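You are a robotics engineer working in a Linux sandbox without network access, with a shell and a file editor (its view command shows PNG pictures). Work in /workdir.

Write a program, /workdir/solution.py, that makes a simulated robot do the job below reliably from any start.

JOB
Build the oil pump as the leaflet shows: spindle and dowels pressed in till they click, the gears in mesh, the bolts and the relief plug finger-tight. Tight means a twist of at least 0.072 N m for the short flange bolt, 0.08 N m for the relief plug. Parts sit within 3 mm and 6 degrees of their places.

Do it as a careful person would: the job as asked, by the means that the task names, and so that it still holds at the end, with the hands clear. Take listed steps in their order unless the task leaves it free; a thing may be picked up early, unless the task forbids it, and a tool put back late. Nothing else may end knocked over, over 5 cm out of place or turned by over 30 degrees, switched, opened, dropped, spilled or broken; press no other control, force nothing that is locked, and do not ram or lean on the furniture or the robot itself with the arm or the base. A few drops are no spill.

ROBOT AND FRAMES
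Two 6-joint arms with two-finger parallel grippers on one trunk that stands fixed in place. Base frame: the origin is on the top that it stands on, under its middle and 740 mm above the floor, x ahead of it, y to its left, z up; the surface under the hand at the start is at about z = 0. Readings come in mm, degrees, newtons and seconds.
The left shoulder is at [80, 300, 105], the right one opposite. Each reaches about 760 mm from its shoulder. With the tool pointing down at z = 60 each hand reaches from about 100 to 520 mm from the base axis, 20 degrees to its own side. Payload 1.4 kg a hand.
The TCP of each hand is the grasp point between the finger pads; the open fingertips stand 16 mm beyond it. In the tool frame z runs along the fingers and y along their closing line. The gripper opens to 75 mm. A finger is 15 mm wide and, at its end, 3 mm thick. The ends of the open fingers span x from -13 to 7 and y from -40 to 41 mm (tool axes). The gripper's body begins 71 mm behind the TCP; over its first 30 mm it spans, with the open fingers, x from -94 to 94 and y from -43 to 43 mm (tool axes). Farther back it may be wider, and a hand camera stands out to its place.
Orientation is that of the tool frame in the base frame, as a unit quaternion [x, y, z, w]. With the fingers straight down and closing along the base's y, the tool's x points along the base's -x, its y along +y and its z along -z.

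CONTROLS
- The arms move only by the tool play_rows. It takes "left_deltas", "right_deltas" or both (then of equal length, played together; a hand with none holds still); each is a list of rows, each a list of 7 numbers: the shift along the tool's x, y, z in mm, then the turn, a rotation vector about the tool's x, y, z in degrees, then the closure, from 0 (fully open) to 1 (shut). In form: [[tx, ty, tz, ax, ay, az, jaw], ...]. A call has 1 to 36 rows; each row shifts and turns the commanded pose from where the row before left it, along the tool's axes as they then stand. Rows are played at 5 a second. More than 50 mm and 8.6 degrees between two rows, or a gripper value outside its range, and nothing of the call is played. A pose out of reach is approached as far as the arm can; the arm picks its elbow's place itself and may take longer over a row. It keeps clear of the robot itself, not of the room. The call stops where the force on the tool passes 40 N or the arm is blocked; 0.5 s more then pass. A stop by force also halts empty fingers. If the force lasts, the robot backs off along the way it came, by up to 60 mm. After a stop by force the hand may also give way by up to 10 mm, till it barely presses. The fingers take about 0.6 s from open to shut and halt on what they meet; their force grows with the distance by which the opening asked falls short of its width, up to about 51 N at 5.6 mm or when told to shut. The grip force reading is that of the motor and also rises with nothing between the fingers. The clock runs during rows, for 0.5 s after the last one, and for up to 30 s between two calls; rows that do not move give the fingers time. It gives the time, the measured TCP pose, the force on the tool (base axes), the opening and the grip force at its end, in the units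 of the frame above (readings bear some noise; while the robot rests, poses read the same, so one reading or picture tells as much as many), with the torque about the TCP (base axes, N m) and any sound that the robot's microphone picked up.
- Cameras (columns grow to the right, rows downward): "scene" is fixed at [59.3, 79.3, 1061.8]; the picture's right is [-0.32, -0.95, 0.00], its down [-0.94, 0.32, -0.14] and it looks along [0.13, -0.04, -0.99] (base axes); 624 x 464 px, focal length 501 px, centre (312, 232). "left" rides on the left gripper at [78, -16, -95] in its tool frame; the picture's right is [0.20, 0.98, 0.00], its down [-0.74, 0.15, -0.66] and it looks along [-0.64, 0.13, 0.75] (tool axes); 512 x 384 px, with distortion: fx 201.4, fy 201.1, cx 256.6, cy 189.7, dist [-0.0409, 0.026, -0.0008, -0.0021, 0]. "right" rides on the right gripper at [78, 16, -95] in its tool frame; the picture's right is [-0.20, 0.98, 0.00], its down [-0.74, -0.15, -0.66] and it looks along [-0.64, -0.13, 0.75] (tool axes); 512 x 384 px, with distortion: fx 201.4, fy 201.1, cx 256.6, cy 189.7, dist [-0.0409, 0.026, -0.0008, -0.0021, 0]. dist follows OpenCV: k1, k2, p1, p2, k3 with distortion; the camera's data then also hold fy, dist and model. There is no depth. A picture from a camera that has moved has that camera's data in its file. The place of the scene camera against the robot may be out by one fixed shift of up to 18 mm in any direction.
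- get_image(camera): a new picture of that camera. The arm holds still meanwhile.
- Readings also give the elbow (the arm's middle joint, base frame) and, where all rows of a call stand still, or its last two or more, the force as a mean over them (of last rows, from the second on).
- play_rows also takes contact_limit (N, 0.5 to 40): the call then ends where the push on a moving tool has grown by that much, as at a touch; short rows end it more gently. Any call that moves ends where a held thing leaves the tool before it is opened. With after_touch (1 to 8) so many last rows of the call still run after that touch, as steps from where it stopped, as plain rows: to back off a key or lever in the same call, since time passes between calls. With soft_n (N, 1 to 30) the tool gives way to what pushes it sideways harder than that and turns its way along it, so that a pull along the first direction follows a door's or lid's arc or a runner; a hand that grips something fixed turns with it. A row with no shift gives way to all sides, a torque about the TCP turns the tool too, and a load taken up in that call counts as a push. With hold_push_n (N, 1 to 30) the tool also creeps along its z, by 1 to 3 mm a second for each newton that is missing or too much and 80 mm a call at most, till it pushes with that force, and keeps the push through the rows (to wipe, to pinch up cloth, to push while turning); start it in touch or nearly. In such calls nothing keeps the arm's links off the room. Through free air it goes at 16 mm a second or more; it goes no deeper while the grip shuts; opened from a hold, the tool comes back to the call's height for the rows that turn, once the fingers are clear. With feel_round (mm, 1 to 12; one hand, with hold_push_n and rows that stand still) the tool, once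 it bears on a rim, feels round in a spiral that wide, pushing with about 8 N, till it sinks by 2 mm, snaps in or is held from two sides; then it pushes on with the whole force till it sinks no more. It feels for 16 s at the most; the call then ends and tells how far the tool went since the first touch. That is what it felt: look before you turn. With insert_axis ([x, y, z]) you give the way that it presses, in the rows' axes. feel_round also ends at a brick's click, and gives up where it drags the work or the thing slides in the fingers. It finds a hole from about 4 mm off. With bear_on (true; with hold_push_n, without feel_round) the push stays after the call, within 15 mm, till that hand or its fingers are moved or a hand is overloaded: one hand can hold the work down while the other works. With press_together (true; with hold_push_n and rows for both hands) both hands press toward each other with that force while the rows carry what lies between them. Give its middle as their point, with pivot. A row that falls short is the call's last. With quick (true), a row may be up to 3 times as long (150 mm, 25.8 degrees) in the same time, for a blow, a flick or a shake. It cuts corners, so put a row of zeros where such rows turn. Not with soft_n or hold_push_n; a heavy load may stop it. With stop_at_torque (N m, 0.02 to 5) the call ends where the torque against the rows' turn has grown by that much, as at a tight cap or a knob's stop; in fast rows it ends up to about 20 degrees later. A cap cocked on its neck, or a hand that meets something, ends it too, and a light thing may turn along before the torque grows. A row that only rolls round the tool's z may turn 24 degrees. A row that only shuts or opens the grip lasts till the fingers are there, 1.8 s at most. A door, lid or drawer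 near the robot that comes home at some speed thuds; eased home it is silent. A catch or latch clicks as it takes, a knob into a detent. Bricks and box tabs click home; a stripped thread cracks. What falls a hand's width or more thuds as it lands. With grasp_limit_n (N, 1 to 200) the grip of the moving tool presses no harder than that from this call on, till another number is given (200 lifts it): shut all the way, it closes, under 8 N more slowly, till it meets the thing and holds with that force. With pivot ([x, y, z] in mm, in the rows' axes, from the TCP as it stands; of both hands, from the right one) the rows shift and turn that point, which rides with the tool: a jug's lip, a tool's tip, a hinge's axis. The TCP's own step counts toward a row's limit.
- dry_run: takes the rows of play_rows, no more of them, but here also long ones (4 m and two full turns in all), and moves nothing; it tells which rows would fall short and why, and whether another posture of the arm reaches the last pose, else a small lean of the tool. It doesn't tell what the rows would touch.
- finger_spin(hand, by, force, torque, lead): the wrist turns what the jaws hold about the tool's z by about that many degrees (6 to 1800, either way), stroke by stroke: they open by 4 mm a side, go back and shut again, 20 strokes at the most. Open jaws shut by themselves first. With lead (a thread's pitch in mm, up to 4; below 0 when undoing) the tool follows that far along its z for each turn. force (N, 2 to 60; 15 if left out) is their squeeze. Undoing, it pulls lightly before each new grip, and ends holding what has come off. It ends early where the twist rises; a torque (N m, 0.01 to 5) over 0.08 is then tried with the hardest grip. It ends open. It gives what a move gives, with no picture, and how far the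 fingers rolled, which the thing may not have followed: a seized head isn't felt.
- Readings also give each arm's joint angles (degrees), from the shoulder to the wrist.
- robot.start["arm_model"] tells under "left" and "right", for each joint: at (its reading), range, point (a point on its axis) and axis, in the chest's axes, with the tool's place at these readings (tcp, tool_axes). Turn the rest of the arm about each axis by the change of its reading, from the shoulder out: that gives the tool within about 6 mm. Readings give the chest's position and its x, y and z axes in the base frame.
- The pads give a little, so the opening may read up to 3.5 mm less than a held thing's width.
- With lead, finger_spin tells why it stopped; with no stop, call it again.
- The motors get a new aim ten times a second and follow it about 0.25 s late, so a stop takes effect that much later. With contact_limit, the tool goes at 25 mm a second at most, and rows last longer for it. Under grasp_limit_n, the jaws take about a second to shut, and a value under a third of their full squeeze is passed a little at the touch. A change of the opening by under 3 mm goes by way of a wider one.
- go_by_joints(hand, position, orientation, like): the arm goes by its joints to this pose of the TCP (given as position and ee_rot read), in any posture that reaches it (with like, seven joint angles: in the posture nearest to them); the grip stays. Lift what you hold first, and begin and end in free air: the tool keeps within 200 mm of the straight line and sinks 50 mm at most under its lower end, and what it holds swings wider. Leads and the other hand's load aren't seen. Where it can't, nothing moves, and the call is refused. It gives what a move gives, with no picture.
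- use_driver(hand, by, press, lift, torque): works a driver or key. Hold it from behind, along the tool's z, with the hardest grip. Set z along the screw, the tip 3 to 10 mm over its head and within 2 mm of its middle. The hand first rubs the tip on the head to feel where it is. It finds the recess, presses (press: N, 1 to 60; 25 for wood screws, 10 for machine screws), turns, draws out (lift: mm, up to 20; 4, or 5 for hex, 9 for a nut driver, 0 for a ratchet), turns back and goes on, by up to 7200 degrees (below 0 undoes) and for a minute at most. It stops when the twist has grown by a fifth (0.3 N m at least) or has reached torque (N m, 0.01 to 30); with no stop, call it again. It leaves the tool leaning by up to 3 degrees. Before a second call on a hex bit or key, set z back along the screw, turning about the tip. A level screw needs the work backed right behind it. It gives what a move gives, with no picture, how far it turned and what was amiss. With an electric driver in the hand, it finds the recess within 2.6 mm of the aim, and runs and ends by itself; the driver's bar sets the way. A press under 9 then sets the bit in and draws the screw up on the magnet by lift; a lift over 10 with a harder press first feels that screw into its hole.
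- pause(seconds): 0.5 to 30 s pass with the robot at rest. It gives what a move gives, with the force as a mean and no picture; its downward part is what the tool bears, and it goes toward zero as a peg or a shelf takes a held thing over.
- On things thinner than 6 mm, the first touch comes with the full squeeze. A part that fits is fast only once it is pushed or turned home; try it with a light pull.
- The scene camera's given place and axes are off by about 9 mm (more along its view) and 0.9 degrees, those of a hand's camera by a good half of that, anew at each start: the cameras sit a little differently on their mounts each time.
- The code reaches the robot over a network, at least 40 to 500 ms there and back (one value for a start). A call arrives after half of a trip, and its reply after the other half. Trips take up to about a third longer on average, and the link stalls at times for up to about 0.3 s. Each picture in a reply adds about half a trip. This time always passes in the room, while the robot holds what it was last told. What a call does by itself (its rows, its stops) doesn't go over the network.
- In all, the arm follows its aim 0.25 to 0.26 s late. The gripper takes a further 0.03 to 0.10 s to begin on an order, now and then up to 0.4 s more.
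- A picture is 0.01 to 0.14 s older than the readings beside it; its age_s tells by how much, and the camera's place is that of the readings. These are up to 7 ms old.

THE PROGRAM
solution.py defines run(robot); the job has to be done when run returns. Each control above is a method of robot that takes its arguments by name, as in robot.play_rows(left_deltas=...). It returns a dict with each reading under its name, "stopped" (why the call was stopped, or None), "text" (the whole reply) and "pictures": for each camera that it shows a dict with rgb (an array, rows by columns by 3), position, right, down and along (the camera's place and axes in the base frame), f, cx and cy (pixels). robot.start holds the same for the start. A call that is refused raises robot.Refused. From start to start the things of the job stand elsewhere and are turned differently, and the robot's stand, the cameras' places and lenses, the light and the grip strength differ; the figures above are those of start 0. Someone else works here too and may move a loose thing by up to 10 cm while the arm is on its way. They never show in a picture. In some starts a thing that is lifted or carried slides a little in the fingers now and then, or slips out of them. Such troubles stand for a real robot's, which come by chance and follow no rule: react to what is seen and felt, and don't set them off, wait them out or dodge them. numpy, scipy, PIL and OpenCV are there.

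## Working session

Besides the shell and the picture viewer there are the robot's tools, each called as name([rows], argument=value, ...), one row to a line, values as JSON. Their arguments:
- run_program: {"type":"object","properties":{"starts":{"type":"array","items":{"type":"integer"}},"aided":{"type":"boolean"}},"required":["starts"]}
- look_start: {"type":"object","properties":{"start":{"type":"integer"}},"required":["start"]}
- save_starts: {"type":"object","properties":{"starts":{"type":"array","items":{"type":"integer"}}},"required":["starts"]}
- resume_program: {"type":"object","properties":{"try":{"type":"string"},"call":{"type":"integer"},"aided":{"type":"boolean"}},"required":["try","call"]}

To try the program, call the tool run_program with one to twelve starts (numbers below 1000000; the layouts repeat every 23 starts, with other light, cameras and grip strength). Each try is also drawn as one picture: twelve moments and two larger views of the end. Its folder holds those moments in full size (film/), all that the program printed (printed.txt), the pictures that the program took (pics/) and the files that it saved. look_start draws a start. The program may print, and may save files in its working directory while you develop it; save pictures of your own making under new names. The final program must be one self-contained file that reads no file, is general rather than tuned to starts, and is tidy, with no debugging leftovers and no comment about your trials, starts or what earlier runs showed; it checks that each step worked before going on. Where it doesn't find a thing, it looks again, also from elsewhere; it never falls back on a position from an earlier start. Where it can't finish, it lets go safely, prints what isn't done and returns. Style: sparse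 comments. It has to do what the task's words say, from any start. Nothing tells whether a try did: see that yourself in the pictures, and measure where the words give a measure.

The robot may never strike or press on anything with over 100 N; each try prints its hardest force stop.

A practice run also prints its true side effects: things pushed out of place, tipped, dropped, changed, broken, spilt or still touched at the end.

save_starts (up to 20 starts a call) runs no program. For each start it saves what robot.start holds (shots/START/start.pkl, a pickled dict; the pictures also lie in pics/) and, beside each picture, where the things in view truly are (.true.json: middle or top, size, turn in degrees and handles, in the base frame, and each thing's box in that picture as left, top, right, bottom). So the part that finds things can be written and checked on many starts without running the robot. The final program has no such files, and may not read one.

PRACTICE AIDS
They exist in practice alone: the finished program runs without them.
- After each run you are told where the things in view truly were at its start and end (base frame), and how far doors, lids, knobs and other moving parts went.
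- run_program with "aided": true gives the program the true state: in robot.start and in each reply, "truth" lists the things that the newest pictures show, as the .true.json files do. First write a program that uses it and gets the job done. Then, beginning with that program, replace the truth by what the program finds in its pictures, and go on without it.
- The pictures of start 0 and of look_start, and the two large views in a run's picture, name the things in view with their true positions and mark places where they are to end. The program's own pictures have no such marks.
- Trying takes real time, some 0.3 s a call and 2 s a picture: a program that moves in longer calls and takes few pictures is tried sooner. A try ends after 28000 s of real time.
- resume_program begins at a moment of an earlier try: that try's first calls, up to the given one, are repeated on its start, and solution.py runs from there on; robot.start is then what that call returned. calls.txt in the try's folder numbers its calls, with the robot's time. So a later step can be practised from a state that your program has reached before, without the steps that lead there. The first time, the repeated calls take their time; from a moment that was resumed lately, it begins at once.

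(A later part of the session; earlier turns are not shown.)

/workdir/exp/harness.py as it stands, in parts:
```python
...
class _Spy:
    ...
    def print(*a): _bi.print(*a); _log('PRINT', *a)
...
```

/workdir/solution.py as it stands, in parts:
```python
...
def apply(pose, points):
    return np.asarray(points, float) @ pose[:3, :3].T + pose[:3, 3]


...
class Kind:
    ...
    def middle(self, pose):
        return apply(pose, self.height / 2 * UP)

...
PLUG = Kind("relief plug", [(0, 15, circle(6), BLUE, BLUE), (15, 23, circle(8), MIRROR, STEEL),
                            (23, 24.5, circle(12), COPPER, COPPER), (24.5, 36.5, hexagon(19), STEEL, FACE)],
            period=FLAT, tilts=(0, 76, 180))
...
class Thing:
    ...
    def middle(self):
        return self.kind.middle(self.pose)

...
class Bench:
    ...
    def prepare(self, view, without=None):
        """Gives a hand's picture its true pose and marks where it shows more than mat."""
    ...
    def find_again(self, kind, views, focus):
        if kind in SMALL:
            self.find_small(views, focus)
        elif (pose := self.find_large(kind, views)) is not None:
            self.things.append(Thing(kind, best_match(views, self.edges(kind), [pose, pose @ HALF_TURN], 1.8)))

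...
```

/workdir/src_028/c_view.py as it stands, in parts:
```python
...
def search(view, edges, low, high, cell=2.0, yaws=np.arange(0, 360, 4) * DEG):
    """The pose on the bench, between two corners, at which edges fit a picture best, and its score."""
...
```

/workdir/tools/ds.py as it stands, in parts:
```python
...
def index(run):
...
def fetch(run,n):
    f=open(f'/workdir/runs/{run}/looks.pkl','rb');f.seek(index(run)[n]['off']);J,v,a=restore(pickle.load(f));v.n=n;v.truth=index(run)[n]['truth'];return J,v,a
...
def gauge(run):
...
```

```bash
cd /workdir; pkill -f t5.py; cat src/c_view.py src/d_shapes.py src/e_calib.py
```

```text
# ---------------------------------------------------------------- pictures

DARK, SOLID, BRASS, BRIGHT, ANY = range(5)  # what lies on the inner side of an edge


def nominal_mount(side):
    position = np.array([78, -16, -94.6] if side == "left" else [78, 16, -95.5])
    along = unit(np.r_[unit(-position[:2]) * 0.6569, 0.7540])
    right = unit(np.cross(UP, -along))
    return frame(position, np.column_stack([right, np.cross(along, right), along]))


class View:
    """One picture with its lens, its read pose and the channels that tell parts from the mat."""

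    def __init__(self, camera, picture, opening=0.0):
        self.camera, self.opening = camera, opening
        self.focal = np.array([picture["f"], picture.get("fy", picture["f"])])
        self.centre = np.array([picture["cx"], picture["cy"]]) - 0.5
        self.dist = np.array(picture.get("dist", np.zeros(5)), float)
        axes = np.column_stack([picture["right"], picture["down"], picture["along"]])
        self.pose = self.read_pose = frame(picture["position"], Rotation.from_matrix(axes).as_matrix())
        self.joints, self.arms, self.load = None, {}, None
        if camera in SIDES:
            self.joints = solve_joints(camera, self.read_pose @ inverse(nominal_mount(camera)))
        light = cv2.GaussianBlur((np.asarray(picture["rgb"], np.float32) / 100) ** 2.2, (0, 0), 0.6)
        rgb = 100 * light ** (1 / 2.2)
        self.size = rgb.shape[1::-1]
        self.free, self.plain = np.ones((2, *rgb.shape[:2]), np.uint8)
        logs = np.log(rgb + 12)
        red, blue, grey = logs[..., 0] - logs[..., 1], logs[..., 2] - logs[..., 1], rgb.mean(2)
        r, b, g = red[::4, ::4], blue[::4, ::4], grey[::4, ::4]
        plain = (abs(b) < 0.3) & (g > 30)
        neutral = np.median(red[345:, 200:310]) if camera in SIDES else np.percentile(r[plain], 88)
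        mat = plain & (r < neutral - 0.2)
        mat_red, mat_blue, self.mat_grey = neutral - 0.32, 0.0, 110.0
        if mat.sum() > 100:
            mat_red, mat_blue, self.mat_grey = (float(np.median(c[mat])) for c in (r, b, g))
        self.colour = np.dstack([light.mean(2), 1.5 * (light[..., 0] - light[..., 1]), 0.8 * (light[..., 2] - light[..., 1])])
        self.cues = np.dstack([np.log((self.mat_grey + 12) / (grey + 12)),
                               (red - mat_red) / (neutral - mat_red), mat_blue - blue]).astype(np.float32)

    def pixels(self, points):
        """Pixels of points given in the camera's frame."""
        depth = np.maximum(points[..., 2], 1.0)
        x, y = np.clip(points[..., 0] / depth, -3, 3), np.clip(points[..., 1] / depth, -3, 3)
        k1, k2, p1, p2, k3 = self.dist
        r2 = x * x + y * y
        gain = 1 + r2 * (k1 + r2 * (k2 + r2 * k3))
        bent = [x * gain + 2 * p1 * x * y + p2 * (r2 + 2 * x * x), y * gain + p1 * (r2 + 2 * y * y) + 2 * p2 * x * y]
        return np.stack(bent, -1) * self.focal + self.centre

    def project(self, points):
        return self.pixels(apply(inverse(self.pose), points))

    def rays(self, pixels):
        """Directions in the camera's frame."""
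        goal = np.asarray(pixels, float)
        ray = np.concatenate([(goal - self.centre) / self.focal, np.ones(goal.shape[:-1] + (1,))], -1)
        for _ in range(5):
            ray[..., :2] += (goal - self.pixels(ray)) / self.focal
        return unit(ray)

    def on_plane(self, pixels, height):
        rays, eye = self.rays(pixels) @ self.pose[:3, :3].T, self.pose[:3, 3]
        return eye + rays * (height - eye[2]) / np.minimum(rays[..., 2:], -1e-3)

    def sees(self, pixels, border=3):
        inside = ((pixels > border) & (pixels < np.subtract(self.size, border + 1))).all(-1)
        at = np.where(inside[..., None], np.rint(pixels), 0).astype(int)
        return inside & (self.free[at[..., 1], at[..., 0]] > 0)


def sample(image, pixels):
    return cv2.remap(image, np.asarray(pixels, np.float32), None, cv2.INTER_LINEAR, borderMode=cv2.BORDER_REPLICATE)


def edge_contrast(inner, outer, kinds):
    """How well the cues on both sides of edges agree with the kinds of those edges; 1 is clear."""
    step = inner - outer
    table = np.array([[5, 0, 0], [0, 3, 0], [0, 0, 3], [-5, 0, 0], [0, 0, 0.0]])
    return np.where(kinds == ANY, length(step * [4, 2.5, 3]), (step * table[kinds]).sum(-1))


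def find_edges(view, pixels, normals, kinds, reach):
    """Offsets along the normals to the best matching edges, and how far each can be trusted."""
    steps = np.arange(-reach - 2, reach + 2.01, 0.5)
    line = pixels[:, None] + steps[None, :, None] * normals[:, None]
    colour, cues = sample(view.colour, line), sample(view.cues, line)
    slope = length(colour[:, 5:-1] + colour[:, 4:-2] - colour[:, 2:-4] - colour[:, 1:-5])
    gain = 45 * (colour[:, 4:-4, 0] + 0.03) ** -0.55
    agree = np.clip(edge_contrast(cues[:, 1:-7], cues[:, 7:-1], kinds[:, None]), 0, 1)
    before, here, after = slope[:, :-2], slope[:, 1:-1], slope[:, 2:]
    steps = steps[4:-4]
    score = np.sqrt(gain * here) * agree * (here >= before) * (here > after) * np.exp(-0.6 * (steps / reach) ** 2)
    at = np.arange(len(pixels)), score.argmax(1)
    bend = np.minimum(before[at] - 2 * here[at] + after[at], -1e-3)
    offset = steps[at[1]] + np.clip(0.25 * (before[at] - after[at]) / bend, -0.3, 0.3)
    trust = np.clip(gain[at] * here[at] / 25, 0, 1) * np.clip(2 * agree[at] - 0.6, 0, 1) * (score[at] > 0)
    return offset, trust


class Edges:
    """Points on the edges of a thing, with their outward normals and kinds."""

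    def __init__(self, points, normals, kinds, tangents=None):
        self.points, self.normals = np.asarray(points, float), np.asarray(normals, float)
        self.kinds = np.broadcast_to(kinds, len(self.points))
        self.tangents = np.cross(UP, self.normals) if tangents is None else np.asarray(tangents, float)

    def __add__(self, other):
        return Edges(np.vstack([self.points, other.points]), np.vstack([self.normals, other.normals]),
                     np.r_[self.kinds, other.kinds], np.vstack([self.tangents, other.tangents]))

    def __getitem__(self, keep):
        return Edges(self.points[keep], self.normals[keep], self.kinds[keep], self.tangents[keep])

    def moved(self, pose):
        return Edges(apply(pose, self.points), self.normals @ pose[:3, :3].T, self.kinds, self.tangents @ pose[:3, :3].T)

    def in_picture(self, view, pose):
        """Pixels and outward picture normals; the pose leads into the camera's frame."""
        nudges = 0.2 * np.stack([0 * self.points, self.tangents, self.normals])
        pixels, ahead, out = view.pixels(apply(pose, self.points + nudges))
        across = unit((ahead - pixels)[:, ::-1] * [1, -1])
        return pixels, across * np.where(((out - pixels) * across).sum(1) < 0, -1, 1)[:, None]


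def ring(x, y, z, radius, kind, spacing=1.6):
    angles = np.linspace(0, 2 * math.pi, max(12, int(2 * math.pi * radius / spacing)), endpoint=False)
    normals = np.column_stack([np.cos(angles), np.sin(angles), 0 * angles])
    return Edges([x, y, z] + radius * normals, normals, kind)


def rounded_rim(half_x, half_y, z, corner, kind, spacing=3.0):
    points, normals = [], []
    for k in range(4):
        turn = rot_z(k * math.pi / 2)
        a, b = (half_x, half_y) if k % 2 == 0 else (half_y, half_x)
        for y in np.linspace(corner - b, b - corner, int(2 * (b - corner) / spacing)):
            points.append(turn @ [a, y, z])
            normals.append(turn[:, 0])
        for angle in np.array([22.5, 45, 67.5]) * DEG:
            normals.append(turn @ [math.cos(angle), math.sin(angle), 0])
            points.append(turn @ [a - corner, b - corner, z] + corner * normals[-1])
    return Edges(points, normals, kind)


def fit_edges(looks, spread, reaches=(5, 3, 2, 1.5), start=None):
    """Moves a thing so that its edges meet those in the pictures.

    Each look is a view, the thing's expected pose in that camera's frame and its edges.
    Gives the move, its information matrix and the share of the edges that was found."""
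    move = np.zeros(6) if start is None else np.array(start, float)
    prior = np.linalg.inv(spread) if np.ndim(spread) == 2 else np.diag(1 / np.square(spread))
    information, found = np.zeros((6, 6)), 0.0
    for reach in reaches:
        slopes, offsets, trusts = [], [], []
        for view, pose, edges in looks:
            pose = pose @ twist(move)
            pixels, normals = edges.in_picture(view, pose)
            seen = view.sees(pixels)
            if not seen.any():
                continue
            offset, trust = find_edges(view, pixels[seen], normals[seen], edges.kinds[seen], reach)
            points = edges.points[seen]
            nudged = view.pixels(apply(pose, points + 0.1 * np.eye(3)[:, None]))
            slope = ((nudged - pixels[seen]) * normals[seen]).sum(-1).T / 0.1
            slopes.append(np.hstack([slope, np.cross(points, slope)]))
            offsets.append(offset)
            trusts.append(trust)
        if sum(map(len, offsets)) < 10:
            return move, np.zeros((6, 6)), 0.0
        slope, offset, trust = np.vstack(slopes), np.concatenate(offsets), np.concatenate(trusts)
        step = np.zeros(6)
        for scale in (reach, 0.6 * reach, 0.35 * reach, 0.3 * reach):
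            weight = trust / (1 + ((offset - slope @ step) / scale) ** 2) ** 1.5
            information = slope.T @ (slope * weight[:, None])
            step = np.linalg.solve(information + prior, slope.T @ (weight * offset) - prior @ move)
        total = twist(move) @ twist(step)
        move = np.r_[total[:3, 3], rot_log(total[:3, :3])]
        found = float(np.mean((trust > 0.2) & (abs(offset - slope @ step) < 0.7)))
    return move, information, found


def best_shift(view, pixels, normals, kinds, span, stride=1.5):
    """The shift of projected edges in the picture at which they fit best, and its score."""
    steps = np.arange(-span, span + 0.1, stride)
    shifts = np.stack(np.meshgrid(steps, steps), -1).reshape(-1, 1, 2)
    pick = slice(None, None, 1 + len(pixels) // 160)
    at, out = pixels[pick] + shifts, 1.5 * normals[pick]
    agree = np.clip(edge_contrast(sample(view.cues, at - out), sample(view.cues, at + out), kinds[pick]), -0.5, 1)
    score = np.where(view.sees(at), agree, 0.2).mean(1)
    best = np.argmax(score - 0.05 * (length(shifts[:, 0]) / span) ** 2)
    return shifts[best, 0], float(score[best])


def move_for_shift(view, pose, points, shift, spread):
    """The most likely move of a thing that shifts its picture by so many pixels."""
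    points = points[::1 + len(points) // 20]
    base = view.pixels(apply(pose, points))
    slope = np.column_stack([(view.pixels(apply(pose @ twist(e), points)) - base).ravel() for e in 1e-3 * np.eye(6)]) / 1e-3
    prior = np.linalg.inv(spread) if np.ndim(spread) == 2 else np.diag(1 / np.square(spread))
    weight = 1 / (len(points) * (0.5 + 0.08 * length(shift)) ** 2)
    return np.linalg.solve(weight * slope.T @ slope + prior, weight * slope.T @ np.tile(shift, len(points)))


def ground_grid(low, high, cell):
    x, y = np.meshgrid(np.arange(low[0], high[0], cell), np.arange(low[1], high[1], cell), indexing="ij")
    return np.stack([x, y, 0 * x], -1)


def search(view, edges, low, high, cell=2.0, yaws=np.arange(0, 360, 4) * DEG):
    """The pose on the bench, between two corners, at which edges fit a picture best, and its score."""
    edges = edges[::1 + len(edges.points) // 110]
    rim = int(length(edges.points[:, :2]).max() / cell) + 1
    grid = ground_grid(np.subtract(low, rim * cell), np.add(high, rim * cell), cell)
    rows, columns = np.subtract(grid.shape[:2], 2 * rim)

    @functools.cache
    def level(height):
        pixels = view.project(grid + height * UP).astype(np.float32)
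        return pixels, np.gradient(pixels, axis=(0, 1)), view.sees(pixels)

    @functools.cache
    def agreement(height, kind, eighth):
        pixels, (per_x, per_y), seen = level(height)
        out = 1.25 * (math.cos(eighth * math.pi / 4) * per_x + math.sin(eighth * math.pi / 4) * per_y)
        contrast = edge_contrast(sample(view.cues, pixels - out), sample(view.cues, pixels + out), kind)
        return np.where(seen, np.clip(contrast, -0.5, 1), 0.15).astype(np.float32)

    best = (None, -1.0)
    for yaw in yaws:
        turned = edges.moved(frame(rotation=rot_z(yaw)))
        eighths = np.rint(np.arctan2(turned.normals[:, 1], turned.normals[:, 0]) * 4 / math.pi) % 8
        cells = np.rint(turned.points[:, :2] / cell).astype(int) + rim
        total = np.zeros((rows, columns), np.float32)
        for (i, j), height, kind, eighth in zip(cells, 3 * np.rint(turned.points[:, 2] / 3), edges.kinds, eighths):
            total += agreement(height, kind, eighth)[i:i + rows, j:j + columns]
        i, j = np.unravel_index(total.argmax(), total.shape)
        if total[i, j] / len(cells) > best[1]:
            best = frame(grid[i + rim, j + rim], rot_z(yaw)), total[i, j] / len(cells)
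    return best


# ----------------------------------------------------------------- fingers

# Outlines of the left hand's fingers as its camera sees them, y counted from the pad's face.
FINGER_OUTLINES = np.array([
    [[5.8, -25.2, -61.2], [5.9, -25.15, -53.7], [5.7, -7.55, -11.7], [5.65, -2.6, 15.9],
     [4.0, 0.0, 17.35], [-12.2, 0.1, 10.0], [-46.4, -1.9, -31.1]],
    [[4.1, 25.0, -64.2], [5.4, 23.45, -48.6], [5.9, 7.55, -11.7], [5.85, 2.65, 15.45],
     [4.5, 0.35, 16.05], [-7.5, 0.05, 14.55], [-52.6, 2.3, -37.0]]])


def finger_corners(side, opening):
    corners = FINGER_OUTLINES + np.array([-0.5, 0.5])[:, None, None] * [0, opening, 0]
    return corners * [1, 1 if side == "left" else -1, 1]


def finger_edges(side, opening, kind=ANY):
    points, normals, tangents = [], [], []
    eye = nominal_mount(side)[:3, 3]
    for corners, inner_from in zip(finger_corners(side, opening), (45, 9)):
        counts = (5, 16, 12, 3) + ((7, 14) if opening >= inner_from else ())
        for a, b, count in zip(corners, corners[1:], counts):
            points += [a + (b - a) * (k + 0.75) / (count + 0.5) for k in range(count)]
            tangents += [unit(b - a)] * count
            normals += [unit(np.cross(a - eye, b - a)) * np.sign(corners[0, 1])] * count
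    return Edges(points, normals, kind, tangents)


def paint(mask, pixels, value, grow=0):
    hull = cv2.convexHull(np.rint(np.clip(pixels, -2000, 2000) * 8).astype(np.int32))
    cv2.fillConvexPoly(mask, hull, value, shift=3)
    if grow:
        cv2.polylines(mask, [hull], True, value, 2 * grow, shift=3)


def box_corners(low, high):
    return np.array(list(itertools.product(*zip(low, high))), float)


def hide_gripper(view, mount, grow=3):
    half = max(view.opening / 2 + 27, 45)
    hulls = [box_corners((-95, -half, -64), (6, half, -54)), box_corners((-95, -85, -150), (-20, 85, -60))]
    for corners in finger_corners(view.camera, view.opening):
        pad = np.array([[6, corners[4, 1], -12], [6, corners[4, 1], -60]])
        hulls += [np.vstack([corners[2:], pad]), np.vstack([corners[:3], corners[6:], pad])]
    for hull in hulls:
        paint(view.free, view.pixels(apply(inverse(mount), hull)), 0, grow)


def carried(pose):
    """Matrix that turns a small move in a pose's own frame into one in its parent's frame."""
    out = np.zeros((6, 6))
    out[:3, :3] = out[3:, 3:] = pose[:3, :3]
    out[:3, 3:] = np.cross(pose[:3, 3], pose[:3, :3].T).T
    return out


def camera_spread(camera_pose, shift, turn):
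    """The doubt about a camera's pose, as a covariance of moves in the frame it is given in."""
    gain = carried(camera_pose) * np.r_[[shift] * 3, [turn] * 3]
    return gain @ gain.T


def find_mount(views):
    """The true place of a hand camera on its gripper, from the fingers' outlines."""
    side = views[0].camera
    pose, spread = inverse(nominal_mount(side)), camera_spread(nominal_mount(side), 5.0, 0.4 * DEG)
    looks, fits = [(view, pose, finger_edges(side, view.opening)) for view in views], []
    for view in views:
        view.free = np.ones_like(view.free)
    for view, depth in itertools.product(views[:3], (-7, 0, 7)):
        edges = finger_edges(side, view.opening, DARK)
        back = np.r_[depth * pose[2, :3], 0, 0, 0]
        shift, _ = best_shift(view, *edges.in_picture(view, pose @ twist(back)), edges.kinds, 21)
        start = back + move_for_shift(view, pose @ twist(back), edges.points, shift, spread)
        fits.append(fit_edges(looks[:4], spread, (5, 3, 2), start))
    move, _, _ = fit_edges(looks, spread, (2, 1.5, 1.5), max(fits, key=lambda fit: fit[2])[0])
    return inverse(pose @ twist(move))


# -------------------------------------------------------- self-calibration

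LINK_MASSES = np.array([0, 1.4, 1.0, 0.45, 0.4, 0.75])
LINK_CENTRES = np.array([[0, 0, 0], [0, 0, 130], [-55, 0, 120], [-55, 0, 55], [0, 0, 0], [0, 0, 70.0]])

# Usual value and spread of each error of an arm: joint zeros, sag, play and two harmonics
# (degrees), then the shift and turn of the base and of the camera.
ERROR_MEAN, ERROR_SPREAD = np.array([
    [[0, 0, 0, -0.5, 0, 0], [0.8, 0.8, 1.0, 2.5, 2.0, 2.0]],
    [[0, 0.04, 0.05, 0.28, 0.25, 0], [0, 0.03, 0.06, 0.15, 0.3, 0]],
    [[0, 0, 0, 0.2, 0.15, 0], [0, 0, 0, 0.07, 0.12, 0]],
    [[0, 0, 0, 0, 0, 0], [0.3, 0.2, 0.2, 0.25, 0.25, 0.12]],
    [[0, 0, 0, 0, 0, 0], [0.3, 0.2, 0.2, 0.25, 0.3, 0.1]],
    [[0, 0, 0, 0, -0.7 * DEG, 0], [12, 8, 6, 0.5 * DEG, 0.5 * DEG, 0]],
    [[0, 0, 0, 0, 0, 0], [0.3, 0.3, 0.4, 0.12 * DEG, 0.1 * DEG, 0.15 * DEG]],
]).transpose(1, 0, 2).reshape(2, -1)


def joint_screws(frames):
    """For each joint, the move in the base frame that one radian of it gives."""
    axes = np.einsum("kij,kj->ki", frames[:6, :3, :3], JOINT_AXES)
    return np.hstack([np.cross(frames[:6, :3, 3], axes), axes]).T


def joint_error_terms(side, joints):
    frames = link_frames(side, joints)
    centres = np.einsum("kij,kj->ki", frames[:6, :3, :3], LINK_CENTRES) + frames[:6, :3, 3]
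    weights = -9.81e-3 * LINK_MASSES[:, None] * UP
    loads = np.cumsum(np.hstack([weights, np.cross(centres, weights)])[::-1], 0)[::-1]
    torque = (loads * joint_screws(frames).T).sum(1)
    terms = np.ones(6), torque, np.tanh(torque / 0.1), np.sin(joints), np.cos(joints)
    return np.hstack([np.diag(term) for term in terms]) * DEG


class ArmModel:
    """Where an arm truly is, given what its motors read."""

    def __init__(self, side):
        self.side, self.errors, self.mount = side, ERROR_MEAN.copy(), nominal_mount(side)

    def base(self):
        return frame(BASES[self.side]) @ twist(self.errors[30:36]) @ frame(-BASES[self.side])

    def true_joints(self, joints, terms=None):
        return joints + (joint_error_terms(self.side, joints) if terms is None else terms) @ self.errors[:30]

    def tool(self, posture):
        return self.base() @ forward(self.side, posture)

    def centres(self, posture, spheres):
        return apply(self.base(), sphere_centres(self.side, posture, spheres))

    def camera(self, joints, terms=None):
        """The camera's pose, and how each error moves it."""
        terms = joint_error_terms(self.side, joints) if terms is None else terms
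        frames = self.base() @ link_frames(self.side, self.true_joints(joints, terms))
        pose = frames[6] @ self.mount @ twist(self.errors[36:])
        return pose, np.hstack([joint_screws(frames) @ terms, carried(frame(BASES[self.side])), carried(pose)])

    def margin(self, posture):
        """Degrees left to the joints' ends, which hold both for the true angles and for the read ones."""
        return min(joint_margin(posture), joint_margin(posture - self.errors[:6] * DEG)) / DEG

    def posture(self, pose, give=0.0, margin=0.0):
        """True joints for a tool pose, or None; to reach it, the tool may lean outwards by give degrees."""
        pose = inverse(self.base()) @ pose
        tip = apply(pose, TIP)
        axis = unit(np.cross(tip - BASES[self.side], UP))
        for tilt in (0, 0.5, 1, 1.5, 2, 2.5, 3, 4, 6, 9, 12, 16, 20, 25, 30):
            if tilt <= give:
                posture = solve_joints(self.side, frame(tip, rot(tilt * DEG * axis)) @ frame(-tip) @ pose)
                if posture is not None and self.margin(posture) > margin:
                    return posture
        return None

    def readings(self, posture):
        joints = posture - self.errors[:6] * DEG
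        for _ in range(2):
            joints = joints + posture - self.true_joints(joints)
        return joints


class Sighting:
    """A thing's pose as a hand camera saw it; the spot is shared until the thing is moved."""

    def __init__(self, view, spot, pose, information):
        self.side, self.joints, self.spot, self.pose = view.camera, view.joints, spot, pose
        self.terms = joint_error_terms(view.camera, view.joints)
        wobble = camera_spread(inverse(pose), 0.3, 0.08 * DEG)
        self.information = np.linalg.solve(np.eye(6) + information @ wobble, information)


class Spot:
    def __init__(self, pose):
        self.pose = pose


def adjust(models, sightings, rounds):
    """Finds the arms' errors and the things' places on the bench that explain all sightings."""
    spots = list({id(s.spot): s.spot for s in sightings}.values())
    n, planar = len(ERROR_MEAN), [0, 1, 5]
    first = {id(spot): 2 * n + 3 * k for k, spot in enumerate(spots)}
    misfits = []
    for tolerance in rounds:
        matrix = np.diag(np.r_[np.ones(2 * n), np.tile([1e-4, 1e-4, 1.0], len(spots))])
        pull = np.zeros(len(matrix))
        pull[:2 * n] = np.concatenate([(ERROR_MEAN - models[side].errors) / (ERROR_SPREAD + 1e-12) for side in SIDES])
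        misfits = []
        for s in sightings:
            camera, gains = models[s.side].camera(s.joints, s.terms)
            off = inverse(camera @ s.pose) @ s.spot.pose
            miss = np.r_[off[:3, 3], rot_log(off[:3, :3])]
            slide = carried(frame(rotation=s.spot.pose[:3, :3].T))[:, planar]
            slope = np.hstack([carried(inverse(s.spot.pose)) @ gains * ERROR_SPREAD, -slide])
            misfits.append(float(miss @ s.information @ miss))
            weighted = slope.T @ s.information / (1 + misfits[-1] / tolerance ** 2)
            at = np.r_[np.arange(n) + n * SIDES.index(s.side), np.arange(3) + first[id(s.spot)]]
            matrix[np.ix_(at, at)] += weighted @ slope
            pull[at] += weighted @ miss
        step = np.linalg.solve(matrix, pull)
        for k, side in enumerate(SIDES):
            models[side].errors = models[side].errors + step[k * n:(k + 1) * n] * ERROR_SPREAD
        for spot, (x, y, turn) in zip(spots, step[2 * n:].reshape(-1, 3)):
            spot.pose = frame(spot.pose[:3, 3] + [x, y, 0], rot_z(turn) @ spot.pose[:3, :3])
    return np.array(misfits)
```

```bash
cd /workdir; cat src/*.py > /tmp/final.py; cat > tools/lint.py <<'EOF'
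import ast,re,collections,sys
s=open('/tmp/final.py').read();t=ast.parse(s)
words=collections.Counter(re.findall(r'[A-Za-z_]\w*',s))
for n in ast.walk(t):
    if isinstance(n,(ast.FunctionDef,ast.ClassDef)) and words[n.name]<2 and not n.name.startswith('__'): print('unused def',n.name)
    if isinstance(n,ast.Name) and isinstance(n.ctx,ast.Store) and words[n.id]<2: print('unused name',n.id,n.lineno)
    if isinstance(n,ast.Attribute) and isinstance(n.ctx,ast.Store) and words[n.attr]<2: print('unused attr',n.attr,n.lineno)
    if isinstance(n,ast.FunctionDef):
        st={x.id for x in ast.walk(n) if isinstance(x,ast.Name) and isinstance(x.ctx,ast.Store)}|{a.arg for a in n.args.args}
        ld={x.id for x in ast.walk(n) if isinstance(x,ast.Name) and isinstance(x.ctx,ast.Load)}
        u=st-ld-{'_','self'}
        if u: print('unused local',n.name,u)
import builtins
top={x.id for x in ast.walk(t) if isinstance(x,ast.Name) and isinstance(x.ctx,ast.Store)}|{n.name for n in ast.walk(t) if isinstance(n,(ast.FunctionDef,ast.ClassDef))}|{a.arg for a in ast.walk(t) if isinstance(a,ast.arg)}|{(a.asname or a.name) for a in ast.walk(t) if isinstance(a,ast.alias)}|{h.name for h in ast.walk(t) if isinstance(h,ast.ExceptHandler)}
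print('undefined',{x.id for x in ast.walk(t) if isinstance(x,ast.Name)}-top-set(dir(builtins)))
print('max line',max(map(len,s.splitlines())),sum(len(l)>140 for l in s.splitlines()),len(s.splitlines()))
print([l for l in s.splitlines() if re.search(r'\b(open|pickle|import os|sleep|truth)\b',l)])
EOF
python tools/lint.py; cat tools/ds.py | head -60
```

```text
unused name MAT 840
undefined set()
max line 146 4 2404
['# Then the least and most that the fingers may read on it, and how far they open to let it go.']
# dataset access: index(run) -> list of dict(n, off, side, pose, truth, load); fetch(run,n) -> (J,v,arm); gauge(run) truth->my world
exec(open('/workdir/tools/rp.py').read())
import re
TN={'oil pump body':BODY,'pump cover':COVER,'idler gear':IDLER,'drive gear':DRIVE,'relief plunger':PLUNGER,'idler spindle':SPINDLE,'dowel':DOWEL,'short flange bolt':BOLT,'relief plug':PLUG,'short bolt holder':BOLT_RACK,'pump parts holder':PARTS_RACK}
@functools.cache
def index(run):
    p=f'/tmp/ix_{run}.pkl'
    if not os.path.exists(p):
        f=open(f'/workdir/runs/{run}/looks.pkl','rb');out={}
        while True:
            off=f.tell()
            try: d=pickle.load(f)
            except EOFError: break
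            q=d['picture'];out[d['n']]=dict(off=off,side=d['side'],truth=d['truth'] or [],pose=frame(q['position'],np.column_stack([q['right'],q['down'],q['along']])))
        pickle.dump(out,open(p,'wb'))
    return pickle.load(open(p,'rb'))
def fetch(run,n):
    f=open(f'/workdir/runs/{run}/looks.pkl','rb');f.seek(index(run)[n]['off']);J,v,a=restore(pickle.load(f));v.n=n;v.truth=index(run)[n]['truth'];return J,v,a
@functools.cache
def gauge(run):
    st=glob.glob(f'/workdir/runs/{run}/state_0_*')[0];B=_loads(open(st,'rb').read()).bench;n0=int(st.split('_')[-1])
    T={(t['name'],*t['centre']):t for n,d in index(run).items() if n<n0 for t in d['truth'] if t['name'] in TN};A=[];Q=[]
    for t in T.values():
        for th in B.all(TN[t['name']]):
            q=apply(th.pose,[19.5,0,0])[:2] if th.kind is BODY else th.middle()[:2]
            if length(q-t['centre'][:2])<28: A.append(t['centre'][:2]);Q.append(q)
    A,Q=np.array(A),np.array(Q);a,b=A-A.mean(0),Q-Q.mean(0);th=np.arctan2((a[:,0]*b[:,1]-a[:,1]*b[:,0]).sum(),(a*b).sum())
    return frame([*Q.mean(0),0],rot_z(th))@frame([*-A.mean(0),0])
def crop(v,P,mm=45,size=150,items=(),text=''):
    c=v.project(P);h=max(8,mm*v.focal[0]/apply(inverse(v.pose),P)[2]);z=size/2/h
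    im=cv2.warpAffine(np.ascontiguousarray(v.rgb[...,::-1]),np.array([[z,0,size/2-z*c[0]],[0,z,size/2-z*c[1]]]),(size,size),flags=cv2.INTER_CUBIC)
    for kind,pose,col in items:
        m=np.zeros((size,size),np.uint8);kind.draw(m,(v.project(apply(pose,kind.corners))-c)*z+size/2,(v.pose[:3,3]-pose[:3,3])@pose[:3,2])
        cv2.drawContours(im,cv2.findContours((m>0).astype(np.uint8),cv2.RETR_EXTERNAL,cv2.CHAIN_APPROX_NONE)[0],-1,col,1)
    cv2.putText(im,text or str(v.n),(2,11),0,.4,(0,0,255),1);return im
ALL=sorted(os.path.basename(p) for r in ('021','024','026','027','028','029') for p in glob.glob(f'/workdir/runs/{r}_*') if os.path.exists(p+'/looks.pkl'))
def lying(kind,low=True):
    """(run, truth entry, [picture numbers sorted by distance])"""
    for run in ALL:
        seen={}
        for n,d in index(run).items():
            for t in d['truth']:
                if TN.get(t['name']) is kind and (t.get('tilt') or 0)>10 and (t['centre'][2]<21)==low:
                    c=apply(inverse(d['pose']),t['centre'])
                    key=next((k for k in seen if length(np.subtract(k,t['centre']))<2.5),tuple(t['centre']))
                    if c[2]>0 and abs(c[0]/c[2])<1.2 and abs(c[1]/c[2])<.9: seen.setdefault(key,(t,[]))[1].append((length(c),n))
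        for t,ns in seen.values():
            if len(ns)>=2: yield run,t,[n for _,n in sorted(ns)]
if __name__=='__main__' and sys.argv[0].endswith('ds.py'):
    ims=[];per=int(sys.argv[2])
    for name in sys.argv[1].split(','):
      for run,t,ns in list(lying(globals()[name]))[:int(sys.argv[3])]:
        P=apply(gauge(run),t['centre']);row=[];rays=[]
        for n in ns:
            r=unit(index(run)[n]['pose'][:3,3]-P)
            if len(row)<per and all(length(r-q)>.3 for q in rays): rays.append(r);row.append(crop(fetch(run,n)[1],P,42,text=run[1:3]+'_'+run[9:]+' %d'%n))
        ims+=row+[np.zeros((9,9,3),np.uint8)]*(per-len(row))
    sheet(ims,per*(9//per),'a')
```

```bash
cd /workdir/tools; export OMP_NUM_THREADS=1; cat > q.py <<'EOF'
exec(open('ds.py').read())
run='029_start97';ns=sorted(index(run))[-24:]
J=fetch(run,ns[0])[0];B=J.bench
G=gauge(run)
for n in ns[::-1]:
    t=[t for t in index(run)[n]['truth'] if 'holder' in t['name']]
    if len(t)==2: print([(x['name'],np.round(apply(G,x['centre']),1)) for x in t]);break
print([(t.kind.name,np.round(t.middle(),1)) for t in B.things])
for k in range(0,24,6):
    vs=[fetch(run,n)[1] for n in ns[k:k+6]]
    for v in vs: B.prepare(v)
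    t0=time.time();B.find_again(PLUG,vs,None)
    print([(t.kind.name,np.round(t.middle(),1)) for t in B.things],round(time.time()-t0,1))
EOF
python q.py; cd ..; cat src/*.py > solution.py; python -c "import ast;ast.parse(open('solution.py').read())"; cp -r src src_030
```

```text
[('pump parts holder', array([294.1, 257.9,   7. ])), ('short bolt holder', array([ 274.5, -188.1,   11. ]))]
[('pump body', array([245. ,  11.9,  24.8])), ('bolt holder', array([ 273.1, -190.8,   11. ])), ('parts holder', array([278.8, 279.6,   7. ]))]
[('pump body', array([245. ,  11.9,  24.8])), ('bolt holder', array([ 273. , -190.8,   11. ])), ('parts holder', array([298.9, 256.2,   7. ])), ('relief plug', array([133.8, -81.5,  10.5]))] 15.9
[('pump body', array([244.9,  11.9,  24.8])), ('bolt holder', array([ 273. , -190.8,   11. ])), ('parts holder', array([293.3, 256.8,   7. ])), ('relief plug', array([133.8, -81.5,  10.5]))] 3.2
[('pump body', array([245. ,  11.9,  24.8])), ('bolt holder', array([ 273.1, -190.8,   11. ])), ('parts holder', array([294.7, 256.6,   7. ])), ('relief plug', array([133.8, -81.5,  10.5]))] 6.6
[('pump body', array([245. ,  11.9,  24.8])), ('bolt holder', array([ 274.1, -188.2,   11. ])), ('parts holder', array([294.7, 256.6,   7. ])), ('relief plug', array([133.8, -81.5,  10.5]))] 7.3
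```

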